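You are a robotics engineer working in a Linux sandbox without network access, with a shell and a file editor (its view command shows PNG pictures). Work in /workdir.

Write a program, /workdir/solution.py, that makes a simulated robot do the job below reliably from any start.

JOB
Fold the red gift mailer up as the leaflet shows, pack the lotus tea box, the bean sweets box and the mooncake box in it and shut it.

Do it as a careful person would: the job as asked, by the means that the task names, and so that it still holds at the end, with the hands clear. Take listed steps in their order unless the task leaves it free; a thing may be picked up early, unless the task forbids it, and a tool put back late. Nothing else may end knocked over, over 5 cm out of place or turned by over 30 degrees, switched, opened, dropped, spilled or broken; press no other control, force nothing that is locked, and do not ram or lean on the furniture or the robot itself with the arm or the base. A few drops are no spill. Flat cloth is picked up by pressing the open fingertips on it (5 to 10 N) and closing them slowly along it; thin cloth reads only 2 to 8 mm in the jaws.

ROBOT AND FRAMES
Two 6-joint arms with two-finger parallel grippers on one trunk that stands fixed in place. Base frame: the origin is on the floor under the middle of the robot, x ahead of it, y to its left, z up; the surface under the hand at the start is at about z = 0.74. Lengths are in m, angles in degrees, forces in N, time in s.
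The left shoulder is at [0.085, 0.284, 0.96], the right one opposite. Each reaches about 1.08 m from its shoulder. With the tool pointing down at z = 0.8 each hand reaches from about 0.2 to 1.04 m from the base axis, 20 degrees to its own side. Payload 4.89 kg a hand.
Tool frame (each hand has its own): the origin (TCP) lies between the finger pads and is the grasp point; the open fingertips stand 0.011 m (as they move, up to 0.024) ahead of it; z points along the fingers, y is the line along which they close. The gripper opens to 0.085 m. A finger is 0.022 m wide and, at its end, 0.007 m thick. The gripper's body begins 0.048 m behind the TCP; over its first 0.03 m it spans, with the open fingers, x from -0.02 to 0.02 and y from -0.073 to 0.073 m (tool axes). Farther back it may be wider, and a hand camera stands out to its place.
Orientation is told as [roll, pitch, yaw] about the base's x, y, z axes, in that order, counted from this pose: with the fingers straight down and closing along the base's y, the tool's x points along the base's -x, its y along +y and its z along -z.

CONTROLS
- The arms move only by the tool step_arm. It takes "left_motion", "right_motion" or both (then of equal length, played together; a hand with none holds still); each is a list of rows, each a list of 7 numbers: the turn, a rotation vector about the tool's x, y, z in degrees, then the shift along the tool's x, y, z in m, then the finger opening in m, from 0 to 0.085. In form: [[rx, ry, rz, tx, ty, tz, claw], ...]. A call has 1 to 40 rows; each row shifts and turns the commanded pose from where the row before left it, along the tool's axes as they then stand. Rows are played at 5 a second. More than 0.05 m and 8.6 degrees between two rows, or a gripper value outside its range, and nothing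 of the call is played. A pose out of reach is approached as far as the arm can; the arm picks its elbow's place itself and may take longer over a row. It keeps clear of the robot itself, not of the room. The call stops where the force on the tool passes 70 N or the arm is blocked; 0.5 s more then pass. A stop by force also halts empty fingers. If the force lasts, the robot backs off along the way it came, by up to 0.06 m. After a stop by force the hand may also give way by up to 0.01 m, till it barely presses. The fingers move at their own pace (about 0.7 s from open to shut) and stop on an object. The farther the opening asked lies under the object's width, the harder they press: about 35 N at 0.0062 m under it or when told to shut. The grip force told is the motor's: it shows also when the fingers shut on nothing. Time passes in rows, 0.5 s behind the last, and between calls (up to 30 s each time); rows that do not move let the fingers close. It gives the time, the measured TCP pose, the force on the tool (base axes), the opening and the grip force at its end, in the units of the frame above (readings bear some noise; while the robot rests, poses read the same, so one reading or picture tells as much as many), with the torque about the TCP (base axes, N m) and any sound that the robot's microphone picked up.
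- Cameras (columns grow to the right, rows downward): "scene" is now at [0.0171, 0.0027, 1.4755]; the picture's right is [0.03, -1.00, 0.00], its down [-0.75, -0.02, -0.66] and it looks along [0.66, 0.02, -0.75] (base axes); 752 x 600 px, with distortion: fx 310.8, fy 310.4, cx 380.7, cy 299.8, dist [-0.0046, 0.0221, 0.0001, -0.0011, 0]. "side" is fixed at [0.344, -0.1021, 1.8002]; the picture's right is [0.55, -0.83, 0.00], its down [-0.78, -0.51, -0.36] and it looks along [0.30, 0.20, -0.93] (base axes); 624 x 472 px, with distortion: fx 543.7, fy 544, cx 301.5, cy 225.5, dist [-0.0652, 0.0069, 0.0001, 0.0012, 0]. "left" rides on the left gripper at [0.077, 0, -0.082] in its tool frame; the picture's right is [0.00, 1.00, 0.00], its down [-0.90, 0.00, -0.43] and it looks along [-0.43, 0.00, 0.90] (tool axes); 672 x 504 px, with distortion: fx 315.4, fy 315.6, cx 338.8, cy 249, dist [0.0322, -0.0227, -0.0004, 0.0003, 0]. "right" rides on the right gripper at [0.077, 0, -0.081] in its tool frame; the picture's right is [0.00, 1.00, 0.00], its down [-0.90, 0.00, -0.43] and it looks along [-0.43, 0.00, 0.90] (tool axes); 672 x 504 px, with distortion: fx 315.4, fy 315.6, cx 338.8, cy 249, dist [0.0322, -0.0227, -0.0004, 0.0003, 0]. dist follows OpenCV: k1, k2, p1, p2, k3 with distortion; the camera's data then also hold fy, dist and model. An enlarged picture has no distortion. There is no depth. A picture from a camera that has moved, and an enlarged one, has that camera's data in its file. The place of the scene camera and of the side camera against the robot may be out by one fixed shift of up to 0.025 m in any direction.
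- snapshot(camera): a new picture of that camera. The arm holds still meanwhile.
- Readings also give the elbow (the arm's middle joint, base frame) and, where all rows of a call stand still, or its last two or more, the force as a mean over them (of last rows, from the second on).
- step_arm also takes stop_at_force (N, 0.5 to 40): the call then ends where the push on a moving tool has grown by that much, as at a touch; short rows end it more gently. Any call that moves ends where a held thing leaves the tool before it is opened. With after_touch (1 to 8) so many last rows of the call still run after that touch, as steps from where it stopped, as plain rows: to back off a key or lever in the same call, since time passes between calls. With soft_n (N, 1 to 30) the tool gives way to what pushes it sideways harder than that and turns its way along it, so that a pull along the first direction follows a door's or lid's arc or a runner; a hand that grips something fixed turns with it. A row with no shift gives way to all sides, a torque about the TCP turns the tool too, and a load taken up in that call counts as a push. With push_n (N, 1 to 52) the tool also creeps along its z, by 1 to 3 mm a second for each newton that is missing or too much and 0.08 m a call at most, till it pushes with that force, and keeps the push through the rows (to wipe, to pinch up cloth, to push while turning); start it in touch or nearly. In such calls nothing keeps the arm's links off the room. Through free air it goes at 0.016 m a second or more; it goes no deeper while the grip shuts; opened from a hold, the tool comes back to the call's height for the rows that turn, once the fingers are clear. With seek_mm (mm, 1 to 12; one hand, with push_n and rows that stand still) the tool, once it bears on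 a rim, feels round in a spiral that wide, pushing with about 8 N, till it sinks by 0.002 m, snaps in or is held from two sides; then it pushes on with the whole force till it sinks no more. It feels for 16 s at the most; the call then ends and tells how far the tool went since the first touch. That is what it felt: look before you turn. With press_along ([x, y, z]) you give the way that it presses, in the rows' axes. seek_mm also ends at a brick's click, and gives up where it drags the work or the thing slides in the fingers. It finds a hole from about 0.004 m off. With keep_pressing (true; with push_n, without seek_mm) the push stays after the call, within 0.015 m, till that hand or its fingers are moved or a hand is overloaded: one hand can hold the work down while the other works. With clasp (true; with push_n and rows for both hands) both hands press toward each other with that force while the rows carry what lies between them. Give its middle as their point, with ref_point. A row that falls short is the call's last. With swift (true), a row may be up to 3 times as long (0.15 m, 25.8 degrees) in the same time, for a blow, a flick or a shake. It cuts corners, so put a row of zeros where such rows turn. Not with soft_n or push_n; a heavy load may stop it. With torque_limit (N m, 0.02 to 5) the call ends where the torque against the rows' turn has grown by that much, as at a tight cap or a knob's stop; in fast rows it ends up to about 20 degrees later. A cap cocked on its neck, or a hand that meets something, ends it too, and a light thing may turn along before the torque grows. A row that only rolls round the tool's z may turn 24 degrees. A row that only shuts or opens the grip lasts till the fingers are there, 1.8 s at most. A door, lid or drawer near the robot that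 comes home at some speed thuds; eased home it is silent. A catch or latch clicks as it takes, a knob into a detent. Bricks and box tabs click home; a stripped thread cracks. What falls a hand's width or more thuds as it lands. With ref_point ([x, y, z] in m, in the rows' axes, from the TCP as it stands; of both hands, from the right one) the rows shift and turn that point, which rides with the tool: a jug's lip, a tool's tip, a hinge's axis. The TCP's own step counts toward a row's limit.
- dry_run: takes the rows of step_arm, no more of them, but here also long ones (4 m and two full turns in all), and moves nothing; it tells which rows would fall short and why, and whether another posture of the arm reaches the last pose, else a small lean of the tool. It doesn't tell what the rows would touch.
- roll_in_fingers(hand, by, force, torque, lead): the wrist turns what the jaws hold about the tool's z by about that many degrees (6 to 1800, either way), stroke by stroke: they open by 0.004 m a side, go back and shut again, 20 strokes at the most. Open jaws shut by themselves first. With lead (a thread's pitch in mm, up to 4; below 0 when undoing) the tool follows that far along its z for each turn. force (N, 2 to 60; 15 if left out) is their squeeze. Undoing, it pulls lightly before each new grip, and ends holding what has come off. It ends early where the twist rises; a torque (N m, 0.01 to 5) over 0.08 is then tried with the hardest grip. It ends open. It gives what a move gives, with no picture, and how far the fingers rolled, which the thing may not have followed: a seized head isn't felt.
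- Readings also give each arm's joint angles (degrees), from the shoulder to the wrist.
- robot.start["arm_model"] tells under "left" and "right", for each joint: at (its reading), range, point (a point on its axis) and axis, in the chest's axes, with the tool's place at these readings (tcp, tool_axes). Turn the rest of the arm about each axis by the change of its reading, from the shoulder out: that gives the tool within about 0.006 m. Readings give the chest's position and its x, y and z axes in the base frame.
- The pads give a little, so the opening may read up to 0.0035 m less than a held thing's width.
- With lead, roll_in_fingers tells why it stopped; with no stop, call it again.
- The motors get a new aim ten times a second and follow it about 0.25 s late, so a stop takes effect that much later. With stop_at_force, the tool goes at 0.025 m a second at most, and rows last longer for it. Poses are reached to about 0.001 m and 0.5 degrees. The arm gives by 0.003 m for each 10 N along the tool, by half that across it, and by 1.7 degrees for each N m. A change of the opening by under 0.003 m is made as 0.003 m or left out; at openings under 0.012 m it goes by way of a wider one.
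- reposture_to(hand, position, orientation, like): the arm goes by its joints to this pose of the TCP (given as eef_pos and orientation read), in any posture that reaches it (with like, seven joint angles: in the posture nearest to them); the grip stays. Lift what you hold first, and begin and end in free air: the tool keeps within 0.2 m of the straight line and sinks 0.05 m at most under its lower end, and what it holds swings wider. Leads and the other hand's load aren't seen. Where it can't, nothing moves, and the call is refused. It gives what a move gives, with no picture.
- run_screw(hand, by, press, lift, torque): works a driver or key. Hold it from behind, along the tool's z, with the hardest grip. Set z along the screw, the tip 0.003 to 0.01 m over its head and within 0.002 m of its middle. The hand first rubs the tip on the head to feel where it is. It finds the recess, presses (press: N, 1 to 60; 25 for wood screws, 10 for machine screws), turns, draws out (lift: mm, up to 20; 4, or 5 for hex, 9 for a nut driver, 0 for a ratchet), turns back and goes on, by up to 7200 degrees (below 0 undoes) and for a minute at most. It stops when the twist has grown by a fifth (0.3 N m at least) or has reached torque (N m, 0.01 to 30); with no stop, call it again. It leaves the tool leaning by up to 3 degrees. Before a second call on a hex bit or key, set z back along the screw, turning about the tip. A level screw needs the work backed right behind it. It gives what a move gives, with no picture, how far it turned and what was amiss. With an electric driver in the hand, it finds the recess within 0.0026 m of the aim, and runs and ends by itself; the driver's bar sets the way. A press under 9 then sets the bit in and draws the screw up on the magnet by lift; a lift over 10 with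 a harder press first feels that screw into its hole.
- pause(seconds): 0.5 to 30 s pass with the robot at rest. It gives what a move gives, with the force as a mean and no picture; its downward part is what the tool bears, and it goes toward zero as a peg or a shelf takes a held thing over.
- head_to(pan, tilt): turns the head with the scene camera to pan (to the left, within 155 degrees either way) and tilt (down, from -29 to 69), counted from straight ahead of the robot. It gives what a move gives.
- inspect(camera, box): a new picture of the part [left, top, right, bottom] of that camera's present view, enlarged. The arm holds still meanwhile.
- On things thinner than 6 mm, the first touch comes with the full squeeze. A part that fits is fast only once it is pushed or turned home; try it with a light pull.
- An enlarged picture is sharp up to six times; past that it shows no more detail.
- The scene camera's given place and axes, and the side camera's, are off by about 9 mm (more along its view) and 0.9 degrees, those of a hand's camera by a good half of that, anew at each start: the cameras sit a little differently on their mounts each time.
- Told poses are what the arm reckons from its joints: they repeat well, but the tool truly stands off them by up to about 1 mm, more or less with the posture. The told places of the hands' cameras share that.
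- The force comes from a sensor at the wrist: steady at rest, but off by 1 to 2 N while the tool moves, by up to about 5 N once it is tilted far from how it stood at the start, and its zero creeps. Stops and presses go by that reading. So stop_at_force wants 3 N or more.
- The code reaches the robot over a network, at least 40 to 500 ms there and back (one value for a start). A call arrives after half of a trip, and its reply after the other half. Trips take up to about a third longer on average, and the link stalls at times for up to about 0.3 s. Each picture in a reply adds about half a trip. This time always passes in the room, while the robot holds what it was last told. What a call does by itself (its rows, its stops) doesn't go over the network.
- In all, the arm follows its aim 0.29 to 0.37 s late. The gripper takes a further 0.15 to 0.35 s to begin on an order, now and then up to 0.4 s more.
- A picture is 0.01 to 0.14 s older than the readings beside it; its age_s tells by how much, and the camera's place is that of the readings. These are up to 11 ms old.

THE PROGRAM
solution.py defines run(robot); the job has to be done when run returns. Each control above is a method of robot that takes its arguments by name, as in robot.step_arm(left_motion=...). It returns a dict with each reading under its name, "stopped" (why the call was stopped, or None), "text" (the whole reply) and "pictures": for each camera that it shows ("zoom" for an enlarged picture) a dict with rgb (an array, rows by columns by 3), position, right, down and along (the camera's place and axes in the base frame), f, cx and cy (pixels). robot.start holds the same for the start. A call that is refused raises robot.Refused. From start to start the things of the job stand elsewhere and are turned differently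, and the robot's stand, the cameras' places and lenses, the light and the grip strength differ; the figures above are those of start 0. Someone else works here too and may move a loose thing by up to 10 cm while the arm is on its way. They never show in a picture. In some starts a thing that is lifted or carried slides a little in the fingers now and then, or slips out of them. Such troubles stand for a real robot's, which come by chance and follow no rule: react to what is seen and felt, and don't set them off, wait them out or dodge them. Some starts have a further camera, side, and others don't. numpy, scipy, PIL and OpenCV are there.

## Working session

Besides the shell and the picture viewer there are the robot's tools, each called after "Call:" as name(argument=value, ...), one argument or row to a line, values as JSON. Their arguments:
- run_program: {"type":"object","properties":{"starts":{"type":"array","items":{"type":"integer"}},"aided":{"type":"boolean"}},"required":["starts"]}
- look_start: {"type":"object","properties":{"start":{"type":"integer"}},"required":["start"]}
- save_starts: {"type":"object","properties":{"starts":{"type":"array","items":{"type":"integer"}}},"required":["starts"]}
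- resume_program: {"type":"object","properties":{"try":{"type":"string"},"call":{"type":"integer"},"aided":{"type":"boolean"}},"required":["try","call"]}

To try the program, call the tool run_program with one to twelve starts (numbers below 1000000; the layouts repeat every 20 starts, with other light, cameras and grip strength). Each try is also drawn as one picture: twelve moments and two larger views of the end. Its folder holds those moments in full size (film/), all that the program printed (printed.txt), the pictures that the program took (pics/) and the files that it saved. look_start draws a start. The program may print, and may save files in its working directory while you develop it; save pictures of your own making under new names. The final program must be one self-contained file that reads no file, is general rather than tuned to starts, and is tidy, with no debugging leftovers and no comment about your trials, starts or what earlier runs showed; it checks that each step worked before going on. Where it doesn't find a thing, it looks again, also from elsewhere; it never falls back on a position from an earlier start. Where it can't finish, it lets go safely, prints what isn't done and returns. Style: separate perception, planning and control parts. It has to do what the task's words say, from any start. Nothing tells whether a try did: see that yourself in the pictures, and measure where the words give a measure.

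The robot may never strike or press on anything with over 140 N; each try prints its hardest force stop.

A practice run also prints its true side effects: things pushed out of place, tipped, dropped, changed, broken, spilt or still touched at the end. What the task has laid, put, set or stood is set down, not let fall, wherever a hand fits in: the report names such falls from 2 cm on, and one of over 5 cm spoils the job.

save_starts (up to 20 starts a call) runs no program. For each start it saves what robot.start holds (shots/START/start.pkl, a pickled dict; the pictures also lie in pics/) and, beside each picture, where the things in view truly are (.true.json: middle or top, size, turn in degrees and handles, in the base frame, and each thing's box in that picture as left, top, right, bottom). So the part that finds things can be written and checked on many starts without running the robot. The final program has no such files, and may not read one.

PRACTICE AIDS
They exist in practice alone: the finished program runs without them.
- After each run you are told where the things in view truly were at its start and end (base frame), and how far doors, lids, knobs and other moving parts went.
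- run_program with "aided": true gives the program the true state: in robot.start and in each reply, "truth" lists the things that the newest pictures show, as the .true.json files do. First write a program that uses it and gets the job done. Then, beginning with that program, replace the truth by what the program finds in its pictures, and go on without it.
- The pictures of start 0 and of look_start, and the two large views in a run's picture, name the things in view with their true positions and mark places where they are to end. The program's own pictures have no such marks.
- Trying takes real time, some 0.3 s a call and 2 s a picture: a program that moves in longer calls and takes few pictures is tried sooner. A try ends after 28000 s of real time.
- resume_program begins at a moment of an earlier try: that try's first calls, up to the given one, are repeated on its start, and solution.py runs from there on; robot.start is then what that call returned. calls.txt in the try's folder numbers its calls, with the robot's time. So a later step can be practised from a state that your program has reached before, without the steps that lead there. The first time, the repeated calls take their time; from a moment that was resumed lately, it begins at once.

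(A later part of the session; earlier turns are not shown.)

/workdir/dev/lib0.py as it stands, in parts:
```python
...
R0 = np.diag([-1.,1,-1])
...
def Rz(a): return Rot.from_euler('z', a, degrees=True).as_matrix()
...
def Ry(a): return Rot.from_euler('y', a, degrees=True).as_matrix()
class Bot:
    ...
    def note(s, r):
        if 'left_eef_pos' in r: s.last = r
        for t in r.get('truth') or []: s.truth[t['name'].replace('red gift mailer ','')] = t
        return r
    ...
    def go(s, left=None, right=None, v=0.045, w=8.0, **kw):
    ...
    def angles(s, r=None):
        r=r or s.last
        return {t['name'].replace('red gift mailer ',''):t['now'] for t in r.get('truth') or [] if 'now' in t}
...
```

Call:
run_program(
  starts=[18],
  aided=true,
)

```text
start 18: the program ran to its end; ended at 18 s after 12 calls; force stops 0; side effects: none; picture: runs/003_start18/film.png
truly, at the start (base frame, m): red gift mailer middle [0.619, -0.025, 0.741], turned -83.0 degrees; lotus tea box middle [0.548, -0.388, 0.75], turned -63.0 degrees; red gift mailer inside top [0.623, -0.024, 0.743], turned -83.0 degrees; bean sweets box middle [0.614, 0.307, 0.749], turned -77.0 degrees; mooncake box middle [0.768, 0.234, 0.751], turned -139.0 degrees; red gift mailer right inner wall middle [0.642, -0.218, 0.741], turned to 0.0 degrees (shut 90.0, open 0.0); red gift mailer right wall top middle [0.638, -0.184, 0.741], turned to 0.0 degrees (shut 90.0, open 0.0); red gift mailer left inner wall middle [0.597, 0.168, 0.741], turned to 0.0 degrees (shut 90.0, open 0.0); red gift mailer right outer wall middle [0.634, -0.149, 0.741], turned to -0.0 degrees (shut 90.0, open 0.0); red gift mailer right front ear middle [0.547, -0.149, 0.741], turned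 to -0.0 degrees (shut 90.0, open 0.0); red gift mailer left wall top middle [0.601, 0.134, 0.741], turned to 0.0 degrees (shut 90.0, open 0.0); red gift mailer right back ear middle [0.719, -0.129, 0.741], turned to 0.0 degrees (shut 90.0, open 0.0); red gift mailer left outer wall middle [0.605, 0.099, 0.741], turned to -0.0 degrees (shut 90.0, open 0.0); red gift mailer left front ear middle [0.52, 0.079, 0.741], turned to -0.0 degrees (shut 90.0, open 0.0); red gift mailer left back ear middle [0.692, 0.1, 0.741], turned to 0.0 degrees (shut 90.0, open 0.0); red gift mailer right lid wing middle [0.805, -0.109, 0.741], turned to 0.0 degrees (shut 90.0, open 0.0)
truly, at the end (base frame, m): red gift mailer middle [0.619, -0.025, 0.741], turned -83.0 degrees; lotus tea box middle [0.548, -0.388, 0.75], turned -63.0 degrees; red gift mailer inside top [0.623, -0.024, 0.743], turned -83.0 degrees; bean sweets box middle [0.614, 0.307, 0.749], turned -77.0 degrees; mooncake box middle [0.768, 0.234, 0.751], turned -139.0 degrees; red gift mailer front wall middle [0.532, -0.035, 0.741], turned to 0.0 degrees (shut 90.0, open 0.0); red gift mailer left front ear middle [0.52, 0.079, 0.741], turned to -0.0 degrees (shut 90.0, open 0.0); red gift mailer left outer wall middle [0.605, 0.099, 0.741], turned to -0.0 degrees (shut 90.0, open 0.0); red gift mailer right front ear middle [0.547, -0.149, 0.741], turned to -0.0 degrees (shut 90.0, open 0.0); red gift mailer back wall middle [0.707, -0.014, 0.741], turned to -0.0 degrees (shut 90.0, open 0.0); red gift mailer left wall top middle [0.601, 0.134, 0.741], turned to 0.0 degrees (shut 90.0, open 0.0); red gift mailer right outer wall middle [0.634, -0.149, 0.741], turned to -0.0 degrees (shut 90.0, open 0.0); red gift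 mailer left back ear middle [0.692, 0.1, 0.741], turned to 0.0 degrees (shut 90.0, open 0.0); red gift mailer left inner wall middle [0.597, 0.168, 0.741], turned to 0.0 degrees (shut 90.0, open 0.0); red gift mailer right wall top middle [0.638, -0.184, 0.741], turned to 0.0 degrees (shut 90.0, open 0.0); red gift mailer right back ear middle [0.719, -0.129, 0.741], turned to 0.0 degrees (shut 90.0, open 0.0)
truly, parts that move: red gift mailer right inner wall turns from 90 (shut) to 0 (open) degrees: 0 at the start, 0 to 0 on the way, 0 at the end; red gift mailer right wall top turns from 90 (shut) to 0 (open) degrees: 0 at the start, 0 to 0 on the way, 0 at the end; red gift mailer left inner wall turns from 90 (shut) to 0 (open) degrees: 0 at the start, 0 to 0 on the way, 0 at the end; red gift mailer right outer wall turns from 90 (shut) to 0 (open) degrees: -0 at the start, -0 to -0 on the way, -0 at the end; red gift mailer right front ear turns from 90 (shut) to 0 (open) degrees: -0 at the start, -0 to -0 on the way, -0 at the end; red gift mailer left wall top turns from 90 (shut) to 0 (open) degrees: 0 at the start, 0 to 0 on the way, 0 at the end; red gift mailer right back ear turns from 90 (shut) to 0 (open) degrees: 0 at the start, 0 to 0 on the way, 0 at the end; red gift mailer left outer wall turns from 90 (shut) to 0 (open) degrees: -0 at the start, -0 to -0 on the way, -0 at the end
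 'foot_top_z': [0.74, 0.758]}, {'name': 'mooncake box', 'centre': [0.768, 0.234, 0.751], 'size': [0.052, 0.052, 0.022], 'yaw': -139.0, 'tilt': 0, 'foot_top_z': [0.74, 0.762]}, {'name': 'red gift mailer front wall', 'centre': [0.532, -0.035, 0.741], 'moves': 'turns', 'axis': [-0.12, 0.99, 0.0], 'pivot': [0.563, -0.031, 0.741], 'now': 0.0, 'shut_open': [90.0, 0.0]}, {'name': 'red gift mailer left front ear', 'centre': [0.52, 0.079, 0.741], 'handles': [[0.521, 0.099, 0.741]], 'moves': 'turns', 'axis': [0.99, 0.12, 0.0], 'pivot': [0.521, 0.054, 0.741], 'now': -0.0, 'shut_open': [90.0, 0.0]}, {'name': 'red gift mailer left outer wall', 'centre': [0.605, 0.099, 0.741], 'moves': 'turns', 'axis': [0.99, 0.12, 0.0], 'pivot': [0.608, 0.068, 0.741], 'now': -0.0, 'shut_open': [90.0, 0.0]}, {'name': 'red gift mailer right front ear', 'centre': [0.547, -0.149, 0.741], 'handles': [[0.553, -0.168, 0.741]], 'moves': 'turns', 'axis': [-0.99, -0.12, 0.0], 'pivot': [0.542, -0.124, 0.741], 'now': -0.0, 'shut_open': [90.0, 0.0]}, {'name': 'red gift mailer back wall', 'centre': [0.707, -0.014, 0.741], 'moves': 'turns', 'axis': [0.12, -0.99, 0.0], 'pivot': [0.675, -0.018, 0.741], 'now': -0.0, 'shut_open': [90.0, 0.0]}, {'name': 'red gift mailer left wall top', 'centre': [0.601, 0.134, 0.741], 'moves': 'turns', 'axis': [0.99, 0.12, 0.0], 'pivot': [0.601, 0.13, 0.741], 'now': 0.0, 'shut_open': [90.0, 0.0]}, {'name': 'red gift mailer right outer wall', 'centre': [0.634, -0.149, 0.741], 'moves': 'turns', 'axis': [-0.99, -0.12, 0.0], 'pivot': [0.63, -0.117, 0.741], 'now': -0.0, 'shut_open': [90.0, 0.0]}, {'name': 'red gift mailer left back ear', 'centre': [0.692, 0.1, 0.741], 'handles': [[0.686, 0.118, 0.741]], 'moves': 'turns', 'axis': [0.99, 0.12, 0.0], 'pivot': [0.697, 0.075, 0.741], 'now': 0.0,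 'shut_open': [90.0, 0.0]}, {'name': 'red gift mailer left inner wall', 'centre': [0.597, 0.168, 0.741], 'handles': [[0.594, 0.191, 0.741]], 'moves': 'turns', 'axis': [0.99, 0.12, 0.0], 'pivot': [0.6, 0.137, 0.741], 'now': 0.0, 'shut_open': [90.0, 0.0]}, {'name': 'red gift mailer right wall top', 'centre': [0.638, -0.184, 0.741], 'moves': 'turns', 'axis': [-0.99, -0.12, 0.0], 'pivot': [0.638, -0.18, 0.741], 'now': 0.0, 'shut_open': [90.0, 0.0]}, {'name': 'red gift mailer right back ear', 'centre': [0.719, -0.129, 0.741], 'handles': [[0.717, -0.149, 0.741]], 'moves': 'turns', 'axis': [-0.99, -0.12, 0.0], 'pivot': [0.718, -0.104, 0.741], 'now': 0.0, 'shut_open': [90.0, 0.0]}], 'pictures': {}}
```

```bash
cd /workdir; d=$(ls -d runs/*|tail -1); cat $d/printed.txt; cat $d/calls.txt; ls $d/pics
```

```text
t: 1.7
left_eef_pos: [0.5607, 0.3108, 1.0652]
left_orientation: [0.0, 0.0, 0.1]
left_wrist_force: [0.1, 0.0, -0.1]
left_wrist_torque: [0.03, 0.01, 0.02]
left_width: 0.0851
left_grip_force: 0.0
left_joint angles: [-2.9, 1.4, 0.0, 100.0, 101.4, 90.0, -2.8]
left_elbow: [0.071, 0.4141, 1.3849]
right_eef_pos: [0.5499, -0.4505, 1.0497]
right_orientation: [0.2, -0.2, 0.1]
right_wrist_force: [0.0, 0.3, -0.3]
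right_wrist_torque: [-0.05, 0.01, 0.0]
right_width: 0.0851
right_grip_force: 0.0
right_joint angles: [-19.5, -1.3, 0.0, 105.0, 103.9, 89.8, -19.6]
right_elbow: [0.0541, -0.4099, 1.385]
right joints allow a turn about the tool's z of: [190.0, -150.0]
chest position: [0.0001, -0.0001, 0.96]
chest axes: [[1.0, -0.0001, 0.0], [0.0001, 1.0, 0.0], [0.0, 0.0, 1.0]]
head pan, tilt: [-0.2, 45.0]
dict_keys(['stopped', 'text', 't', 'left_eef_pos', 'left_orientation', 'left_wrist_force', 'left_wrist_torque', 'left_width', 'left_grip_force', 'left_joint angles', 'left_elbow', 'right_eef_pos', 'right_orientation', 'right_wrist_force', 'right_wrist_torque', 'right_width', 'right_grip_force', 'right_joint angles', 'right_elbow', "right joints allow a turn about the tool's z of", 'chest position', 'chest axes', 'head pan, tilt', 'truth', 'pictures']) [] 2.5897209644317627
 t 5.0 l [0.7257, -0.0042, 0.9667] [-0.1, 24.2, -0.1] F[0.3, -1.5, 1.1] w0.0851 g0.0 r [0.5503, -0.4502, 1.0497] [0.0, 0.0, 0.1] F[0.2, 0.4, -0.1] w0.0851 g0.0
      [0.619, -0.025, 0.741] -83.0 0 {}
[ 0.73260085 -0.01525045  0.96283865] [] 4.889418840408325
taken dict_keys(['stopped', 'text', 'taken', 'truth', 'pictures'])
 t 8.2 l [0.6334, 0.1152, 0.7842] [0.0, 24.4, -0.1] F[0.9, -1.6, 0.5] w0.0851 g0.0 r [0.5504, -0.45, 1.0497] [0.0, 0.0, 0.1] F[0.2, 0.6, -0.3] w0.0851 g0.1
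      [0.619, -0.025, 0.741] -83.0 0 {}
[0.63735414 0.104031   0.78283865] [] 6.803082227706909
taken dict_keys(['stopped', 'text', 'taken', 'truth', 'pictures'])
 t 11.1 l [0.8082, 0.0775, 0.7873] [-0.1, 24.1, -0.1] F[0.6, -1.5, 0.3] w0.0851 g0.1 r [0.5503, -0.4503, 1.0497] [0.0, 0.0, 0.1] F[0.2, -0.2, 0.2] w0.0851 g0.0
      [0.619, -0.025, 0.741] -83.0 0 {}
[0.84439423 0.05892664 0.78283865] [] 3.736320972442627
taken dict_keys(['stopped', 'text', 'taken', 'truth', 'pictures'])
 t 14.3 l [0.5571, -0.0145, 0.7824] [-0.1, 24.0, -0.1] F[0.6, -1.5, 0.9] w0.0851 g0.0 r [0.55, -0.4503, 1.0497] [0.0, 0.0, 0.1] F[0.3, 0.2, 0.2] w0.0851 g0.1
      [0.619, -0.025, 0.741] -83.0 0 {}
[ 0.59364439 -0.03231216  0.78283865] [] 4.128751039505005
taken dict_keys(['stopped', 'text', 'taken', 'truth', 'pictures'])
 t 17.1 l [0.5576, -0.0142, 0.7823] [-0.1, 24.1, -0.1] F[0.6, -1.6, 0.7] w0.0 g33.7 r [0.5503, -0.4502, 1.0497] [0.0, 0.0, 0.1] F[0.3, 0.2, 0.2] w0.0851 g0.0
      [0.619, -0.025, 0.741] -83.0 0 {}
{'stopped': None, 'text': 'left hand would fall short: row 2 (row 2: joint 3 at its end (1 is at the shoulder); short by 0.666 m and 67.0 degrees; no clear posture reaches the last pose from here)', 'left hand would fall short': 'row 2 (row 2: joint 3 at its end (1 is at the shoulder); short by 0.666 m and 67.0 degrees; no clear posture reaches the last pose from here)', 'truth': [{'name': 'red gift mailer', 'centre': [0.619, -0.025, 0.741], 'size': [0.186, 0.113, 0.003], 'yaw': -83.0, 'tilt': 0, 'foot_top_z': [0.74, 0.743]}, {'name': 'lotus tea box', 'centre': [0.548, -0.388, 0.75], 'size': [0.045, 0.08, 0.02], 'yaw': -63.0, 'tilt': 0, 'foot_top_z': [0.74, 0.76]}, {'name': 'red gift mailer inside', 'top': [0.623, -0.024, 0.743], 'size': [0.142, 0.086], 'yaw': -83.0}, {'name': 'bean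 sweets box', 'centre': [0.614, 0.307, 0.749], 'size': [0.04, 0.075, 0.018], 'yaw': -77.0, 'tilt': 0, 'foot_top_z': [0.74, 0.758]}, {'name': 'mooncake box', 'centre': [0.768, 0.234, 0.751], 'size': [0.052, 0.052, 0.022], 'yaw': -139.0, 'tilt': 0, 'foot_top_z': [0.74, 0.762]}, {'name': 'red gift mailer front wall', 'centre': [0.532, -0.035, 0.741], 'moves': 'turns', 'axis': [-0.12, 0.99, 0.0], 'pivot': [0.563, -0.031, 0.741], 'now': 0.0, 'shut_open': [90.0, 0.0]}, {'name': 'red gift mailer left front ear', 'centre': [0.52, 0.079, 0.741], 'handles': [[0.521, 0.099, 0.741]], 'moves': 'turns', 'axis': [0.99, 0.12, 0.0], 'pivot': [0.521, 0.054, 0.741], 'now': -0.0, 'shut_open': [90.0, 0.0]}, {'name': 'red gift mailer left outer wall', 'centre': [0.605, 0.099, 0.741], 'moves': 'turns', 'axis': [0.99, 0.12, 0.0], 'pivot': [0.608, 0.068, 0.741], 'now': -0.0, 'shut_open': [90.0, 0.0]}, {'name': 'red gift mailer right front ear', 'centre': [0.547, -0.149, 0.741], 'handles': [[0.553, -0.168, 0.741]], 'moves': 'turns', 'axis': [-0.99, -0.12, 0.0], 'pivot': [0.542, -0.124, 0.741], 'now': -0.0, 'shut_open': [90.0, 0.0]}, {'name': 'red gift mailer back wall', 'centre': [0.707, -0.014, 0.741], 'moves': 'turns', 'axis': [0.12, -0.99, 0.0], 'pivot': [0.675, -0.018, 0.741], 'now': -0.0, 'shut_open': [90.0, 0.0]}, {'name': 'red gift mailer left wall top', 'centre': [0.601, 0.134, 0.741], 'moves': 'turns', 'axis': [0.99, 0.12, 0.0], 'pivot': [0.601, 0.13, 0.741], 'now': 0.0, 'shut_open': [90.0, 0.0]}, {'name': 'red gift mailer right outer wall', 'centre': [0.634, -0.149, 0.741], 'moves': 'turns', 'axis': [-0.99, -0.12, 0.0], 'pivot': [0.63, -0.117, 0.741], 'now': -0.0, 'shut_open': [90.0, 0.0]}, {'name': 'red gift mailer left back ear', 'centre': [0.692, 0.1, 0.741], 'handles': [[0.686, 0.118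, 0.741]], 'moves': 'turns', 'axis': [0.99, 0.12, 0.0], 'pivot': [0.697, 0.075, 0.741], 'now': 0.0, 'shut_open': [90.0, 0.0]}, {'name': 'red gift mailer left inner wall', 'centre': [0.597, 0.168, 0.741], 'handles': [[0.594, 0.191, 0.741]], 'moves': 'turns', 'axis': [0.99, 0.12, 0.0], 'pivot': [0.6, 0.137, 0.741], 'now': 0.0, 'shut_open': [90.0, 0.0]}, {'name': 'red gift mailer right wall top', 'centre': [0.638, -0.184, 0.741], 'moves': 'turns', 'axis': [-0.99, -0.12, 0.0], 'pivot': [0.638, -0.18, 0.741], 'now': 0.0, 'shut_open': [90.0, 0.0]}, {'name': 'red gift mailer right back ear', 'centre': [0.719, -0.129, 0.741], 'handles': [[0.717, -0.149, 0.741]], 'moves': 'turns', 'axis': [-0.99, -0.12, 0.0], 'pivot': [0.718, -0.104, 0.741], 'now': 0.0, 'shut_open': [90.0, 0.0]}], 'pictures': {}}
1 1.7 s step_arm
2 5.0 s step_arm
3 5.4 s snapshot
4 8.2 s step_arm
5 8.6 s snapshot
6 11.1 s step_arm
7 11.6 s snapshot
8 14.3 s step_arm
9 14.7 s snapshot
10 17.1 s step_arm
11 17.6 s snapshot
12 18.2 s dry_run
000_left.json
000_left.png
000_right.json
000_right.png
000_scene.json
000_scene.png
000_side.json
000_side.png
004_left.json
004_left.png
006_left.json
006_left.png
009_left.json
009_left.png
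011_left.json
011_left.png
014_left.json
014_left.png
```

```bash
cd /workdir; python3 -c "
from PIL import Image
M=Image.new('RGB',(672*3,504*2))
for i,n in enumerate(['004','006','009','011','014']):
    M.paste(Image.open(f'runs/003_start18/pics/{n}_left.png'),((i%3)*672,(i//3)*504))
M.paste(Image.open('runs/003_start18/film/11_18s.png').resize((672,504)) if 0 else Image.open(sorted(__import__('glob').glob('runs/003_start18/film/*'))[-1]).resize((672,504)),(1344,504))
M.save('/tmp/m.png')
"; python3 -c "import mujoco;print(mujoco.__version__)"; ps aux | head -20
```

```text
3.10.0
USER       PID %CPU %MEM    VSZ   RSS TTY      STAT START   TIME COMMAND
root         1  0.2  0.3  64684 12604 ?        S<Ll 15:38   0:03 /process_api --firecracker-init --addr 0.0.0.0:2024 --max-ws-buffer-size 32768 --block-local-connections --log-vsock-port 5002 --control-vsock-port 5001 --listen-vsock-port 2024 --tcp-readiness-only --auth-required
root         2  0.0  0.0      0     0 ?        S    15:38   0:00 [kthreadd]
root         3  0.0  0.0      0     0 ?        S    15:38   0:00 [pool_workqueue_release]
root         4  0.0  0.0      0     0 ?        I<   15:38   0:00 [kworker/R-rcu_gp]
root         5  0.0  0.0      0     0 ?        I<   15:38   0:00 [kworker/R-sync_wq]
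root         6  0.0  0.0      0     0 ?        I<   15:38   0:00 [kworker/R-kvfree_rcu_reclaim]
root         7  0.0  0.0      0     0 ?        I<   15:38   0:00 [kworker/R-slub_flushwq]
root         8  0.0  0.0      0     0 ?        I<   15:38   0:00 [kworker/R-netns]
root        10  0.0  0.0      0     0 ?        I<   15:38   0:00 [kworker/0:0H-kblockd]
root        11  0.0  0.0      0     0 ?        I    15:38   0:00 [kworker/0:1-cgroup_pidlist_destroy]
root        12  0.0  0.0      0     0 ?        I    15:38   0:00 [kworker/u8:0-events_unbound]
root        13  0.0  0.0      0     0 ?        I<   15:38   0:00 [kworker/R-mm_percpu_wq]
root        14  0.0  0.0      0     0 ?        S    15:38   0:00 [ksoftirqd/0]
root        15  0.0  0.0      0     0 ?        I    15:38   0:00 [rcu_preempt]
root        16  0.0  0.0      0     0 ?        S    15:38   0:00 [rcu_exp_par_gp_kthread_worker/0]
root        17  0.0  0.0      0     0 ?        S    15:38   0:00 [rcu_exp_gp_kthread_worker]
root        18  0.0  0.0      0     0 ?        S    15:38   0:00 [migration/0]
root        19  0.0  0.0      0     0 ?        I<   15:38   0:00 [kworker/R-vmap_drain]
root        20  0.0  0.0      0     0 ?        I<   15:38   0:00 [kworker/R-vmap_drain_helpers]
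```

View /tmp/m.png

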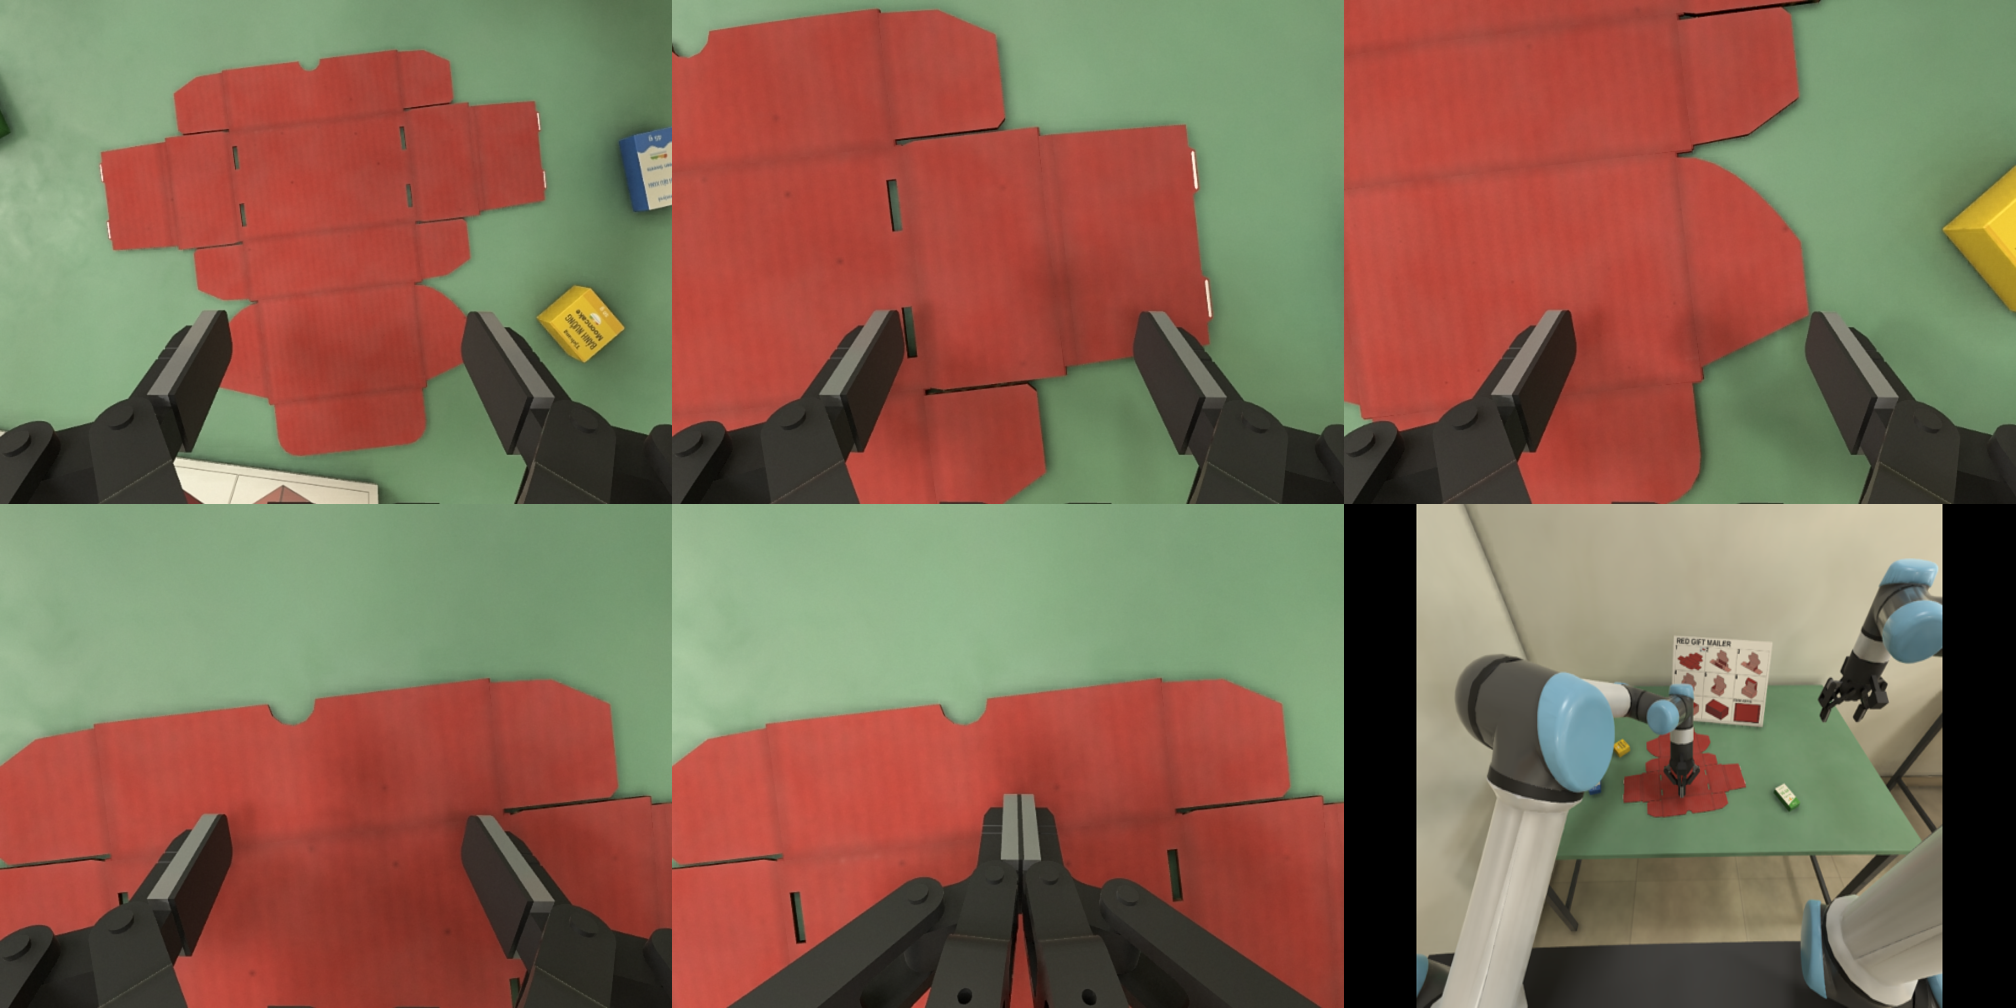

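```bash
cd /workdir; cat > dev/cam.py <<'EOF'
import json,numpy as np,cv2
from PIL import Image
def load(p):
    d=json.load(open(p+'.json')); d={k:(np.array(v) if isinstance(v,list) else v) for k,v in d.items()}
    d['rgb']=np.array(Image.open(p+'.png').convert('RGB')); return d
def project(c,P):
    q=(np.asarray(P)-c['position'])@np.array([c['right'],c['down'],c['along']]).T
    x,y=q[...,0]/q[...,2],q[...,1]/q[...,2]
    if 'dist' in c:
        k1,k2,p1,p2,k3=c['dist']; r=x*x+y*y; s=1+r*(k1+r*(k2+r*k3))
        x,y=x*s+2*p1*x*y+p2*(r+2*x*x),y*s+p1*(r+2*y*y)+2*p2*x*y
    return np.stack([c['cx']+c['f']*x,c['cy']+c.get('fy',c['f'])*y],-1)
def rect(c,ctr,yaw,xr,yr,res,z=0.743):
    X,Y=np.meshgrid(np.arange(*xr,res),np.arange(yr[1],yr[0],-res))
    a=np.radians(yaw)
    P=np.stack([ctr[0]+(X*np.cos(a)-Y*np.sin(a))/1000,ctr[1]+(X*np.sin(a)+Y*np.cos(a))/1000,X*0+z],-1)
    uv=project(c,P).astype(np.float32)
    return cv2.remap(c['rgb'],uv[...,0],uv[...,1],cv2.INTER_CUBIC)
EOF
cat > /tmp/a.py <<'EOF'
import sys; sys.path.insert(0,'dev')
from cam import *
def grid(im,xr,yr,res):
    im=im.copy()
    for x in range(-300,300,20):
        u=int((x-xr[0])/res)
        if 0<=u<im.shape[1]:
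            im[::6,u]=255; cv2.putText(im,str(x),(u,12),0,0.4,(255,255,0))
    for y in range(-300,300,20):
        v=int((yr[1]-y)/res)
        if 0<=v<im.shape[0]:
            im[v,::6]=255; cv2.putText(im,str(y),(0,v),0,0.4,(255,255,0))
    return im
xr=(-250,250);yr=(-140,310)
c=load('runs/002_start10/pics/011_zoom')
Image.fromarray(grid(rect(c,(0.65,-0.084),23,xr,yr,0.33),xr,yr,0.33)).save('/tmp/m0.png')
c=load('runs/003_start18/pics/004_left')
Image.fromarray(grid(rect(c,(0.619,-0.025),-83.3,xr,yr,0.33),xr,yr,0.33)).save('/tmp/m1.png')
EOF
python3 /tmp/a.py
```

```text
(no output)
```

View /tmp/m0.png

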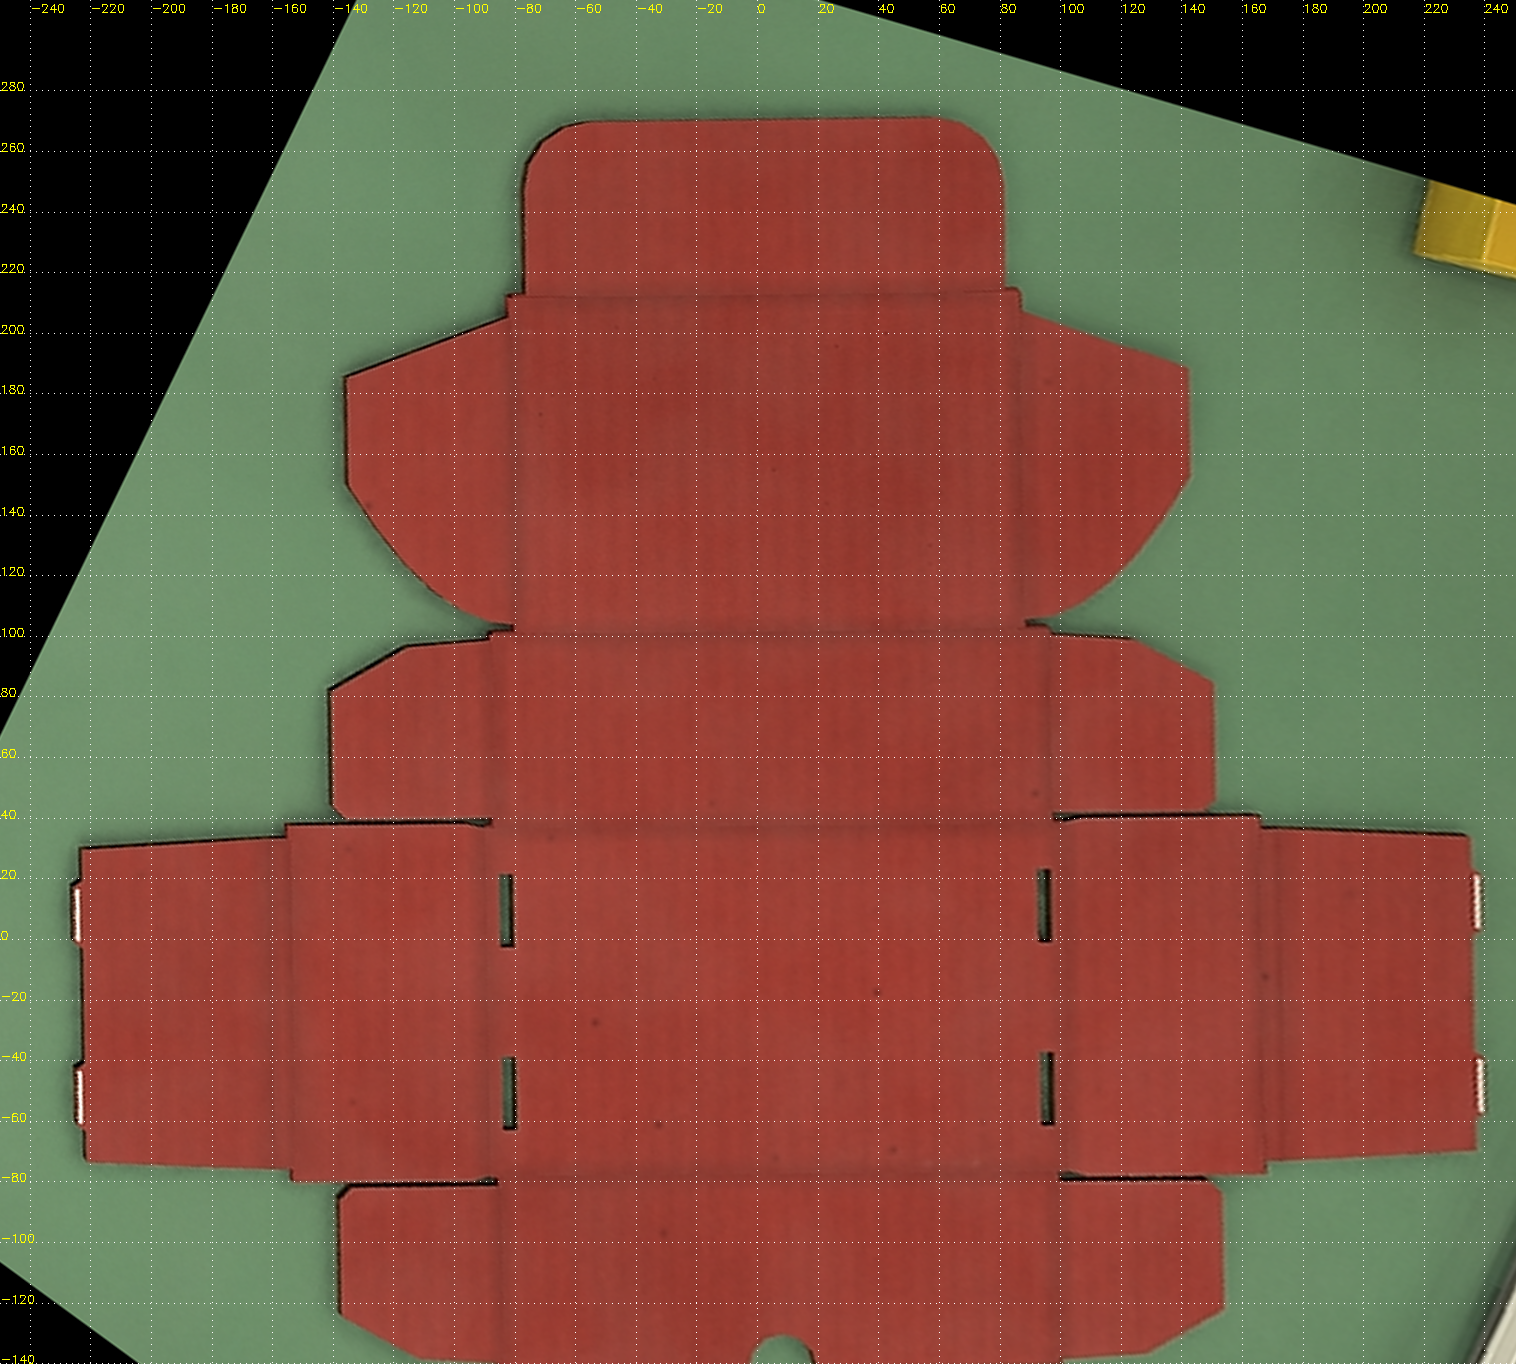

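```bash
cd /workdir; cat > /tmp/a.py <<'EOF'
import sys; sys.path.insert(0,'dev')
from cam import *
from scipy.optimize import minimize
from scipy.spatial.transform import Rotation as Rot
from scipy.ndimage import map_coordinates,gaussian_filter
c=load('runs/002_start10/pics/011_zoom')
g=c['rgb'][...,0].astype(float); g=gaussian_filter(g,0.8)-gaussian_filter(g,3)
pts=[]
for s in (-1,1):
    for x in (93.3,156.2,163.1):
        pts+=[(s*x,y) for y in np.arange(-48,48,2.)]
    pts+=[(s*90,y) for y in np.arange(62,112,2.)]+[(s*90,-y) for y in np.arange(62,112,2.)]+[(s*82,y) for y in np.arange(128,215,2.)]
for y in (-56.6,56.6,119.7,229.4): pts+=[(x,y) for x in np.arange(-72,72,2.)]
pts=np.array(pts)/1000
def cam(p):
    d=dict(c); R=Rot.from_rotvec(p[3:6]/1000).as_matrix()
    ctr=np.array([0.65,-0.084,0.743])
    d['position']=R@(c['position']-ctr)+ctr+p[:3]/1000
    for k in('right','down','along'): d[k]=R@c[k]
    return d
a=np.radians(23)
P=np.c_[0.65+pts[:,0]*np.cos(a)-pts[:,1]*np.sin(a),-0.084+pts[:,0]*np.sin(a)+pts[:,1]*np.cos(a),pts[:,0]*0+0.743]
def f(p):
    uv=project(cam(p),P); return np.clip(map_coordinates(g,[uv[:,1],uv[:,0]],order=1),-6,6).mean()
best=None
rng=np.random.default_rng(0)
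base=np.array([0.,0,0,0,0,0])
v=c['position']-np.array([0.65,-0.084,0.743]); 
for i in range(150):
    sh=np.array([6.5,-20]); sh=np.array([sh[0]*np.cos(a)-sh[1]*np.sin(a),sh[0]*np.sin(a)+sh[1]*np.cos(a)])
    p0=np.r_[-sh,0,0,0,-8]+np.r_[-v*22,0,0,0]+rng.normal(size=6)*[1,1,1,8,8,3]
    r=minimize(f,p0,method='Nelder-Mead',options=dict(initial_simplex=np.vstack([p0,p0+np.diag([1.5,1.5,2,10,10,5])]),maxfev=600))
    if best is None or r.fun<best.fun: best=r
print(best.x,best.fun)
d=cam(best.x)
import pickle; pickle.dump(d,open('/tmp/cal.pkl','wb'))
def grid(im,xr,yr,res,st=10):
    im=im.copy()
    for x in range(-300,300,st):
        u=int((x-xr[0])/res)
        if 0<=u<im.shape[1]:
            im[::8,u]=255; cv2.putText(im,str(x),(u,12),0,0.4,(255,255,0))
    for y in range(-300,300,st):
        v=int((yr[1]-y)/res)
        if 0<=v<im.shape[0]:
            im[v,::8]=255; cv2.putText(im,str(y),(0,v),0,0.4,(255,255,0))
    return im
xr=(-240,10);yr=(-130,300)
A=rect(d,(0.65,-0.084),23,(-240,240),yr,0.25)
im=((A.astype(int)+A[:,::-1])//2).astype(np.uint8)[:,:1000]
Image.fromarray(np.hstack([grid(A[:,:1000],xr,yr,0.25),grid(np.ascontiguousarray(A[:,::-1][:,:1000]),xr,yr,0.25)])).save('/tmp/m0.png')
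EOF
python3 /tmp/a.py
```

```text
[ -3.9330812   15.46640085  -9.92608993  -0.01977424  12.08294579
 -13.03450994] -3.325974132882803
```

View /tmp/m0.png

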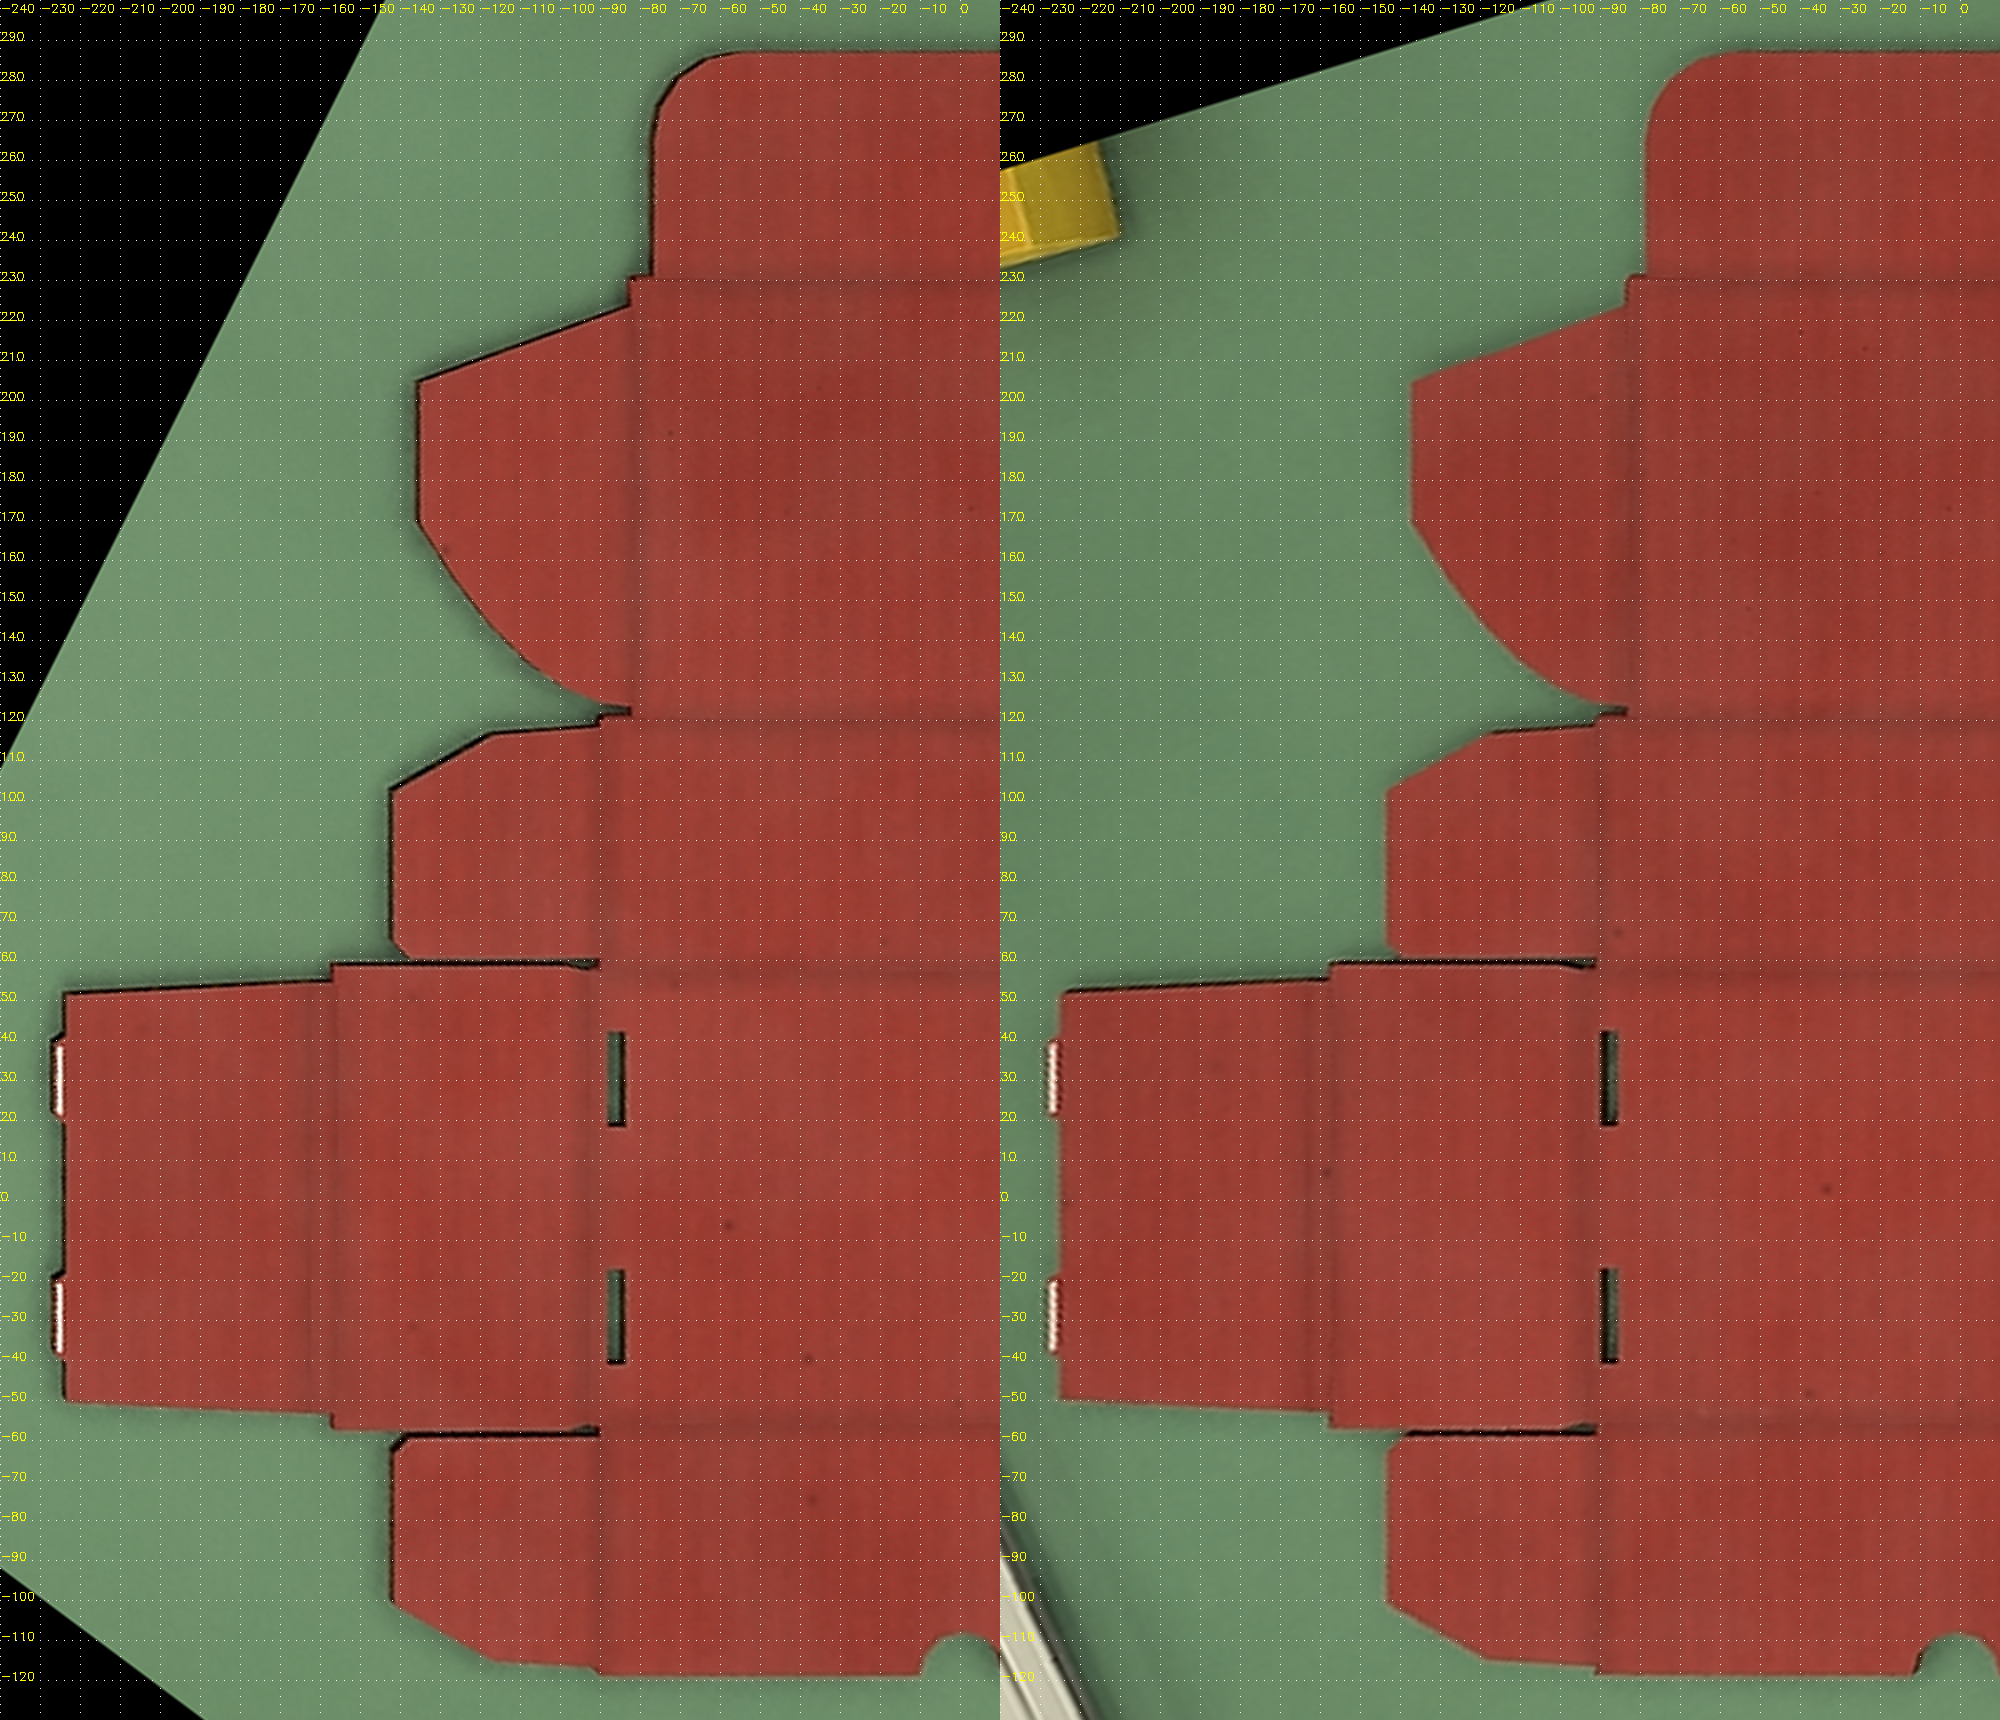

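```bash
cd /workdir; cat >> dev/lib0.py <<'EOF'
def tip(w): return 0.011+np.sqrt(0.0575**2-(w/2-0.0057)**2)-0.044
class Fr:
    def __init__(s,c,yaw): s.c=np.array([c[0],c[1],0.74]); s.M=Rz(yaw)
    def W(s,p): return s.c+s.M@np.array(p,float)/1000
    def pose(s,p,cam,lean=0,lean_dir=0,w=0.0,off=(0,0)):
        """fingertip centre (+off in tool x,y mm) at p; camera side toward azimuth cam; body leans toward azimuth lean_dir"""
        R=s.M@Rz(lean_dir)@Ry(lean)@Rz(-lean_dir)@Rz(cam+180)@R0
        return (s.W(p)-R@np.array([off[0]/1000,off[1]/1000,tip(w)]),R,w)
def extra(r):
    std=('t:','left_','right_','chest','head pan')
    return [l for l in r['text'].split('\n') if not l.startswith(std) and 'joints allow' not in l]
def show(s,tag=''):
    r=s.last
    print(tag,'t',r['t'],*[f"| {h[0]} e{np.round((np.array(r[h+'_eef_pos'])-s.cmd[h][0])*1000,1).tolist()} F{r[h+'_wrist_force']} w{r[h+'_width']}" for h in ('left','right')],extra(r))
    m=s.truth.get('red gift mailer',{})
    print('       ',m.get('centre'),m.get('yaw'),m.get('tilt'),{k:v for k,v in s.angles().items() if abs(v)>0.4})
Bot.show=show
EOF
cat > dev/e2.py <<'EOF'
def run(robot):
    b=Bot(robot)
    m=b.truth['red gift mailer']; F=Fr(m['centre'],-83.3)
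    b.go(left=F.pose((-50,-135,60),-90),right=F.pose((60,20,60),-90,30,0)); b.show('above')
    b.go(left=F.pose((-50,-135,10),-90),right=F.pose((60,20,15),-90,30,0)); b.show('near')
    b.go(left=F.pose((-50,-135,-6),-90),stop_at_force=4); b.show('touch'); print(b.last['left_eef_pos'])
    b.go(left=F.pose((-50,-135,1),-90)); b.show('up'); print(b.last['left_eef_pos'])
    b.go(right=F.pose((60,20,3),-90,30,0),v=0.004); b.show('press')
    r=b.note(robot.pause(seconds=1)); b.show('pause')
    b.go(right=F.pose((60,20,3),-90,30,0)); b.show('zero')
    b.go(right=F.pose((60,20,3),-90,30,0)); b.show('zero')
    b.go(right=F.pose((60,20,3),-90,30,0),push_n=15,keep_pressing=True); b.show('keep')
    b.note(robot.snapshot(camera='left'))
    o=(-11,0)
    def arc(a,r=63,w=0): return F.pose((-50,-56.6-r*np.cos(np.radians(a)),0.7+r*np.sin(np.radians(a))),-90,off=o)
    for r in (65,63,62,61):
        b.go(left=arc(0,r),v=0.002); b.show(f'r{r}')
    for a in (3,6,10,20,30,40):
        b.go(left=arc(a,61),v=0.003); b.show(f'a{a}')
    b.note(robot.snapshot(camera='left'))
    b.go(left=F.pose((-50,-120,40),-90,off=o),v=0.01); b.show('release')
    b.note(robot.snapshot(camera='left'))
    b.note(robot.pause(seconds=2)); b.show('pause')
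EOF
cat dev/lib0.py dev/e2.py > solution.py
```

```text
(no output)
```

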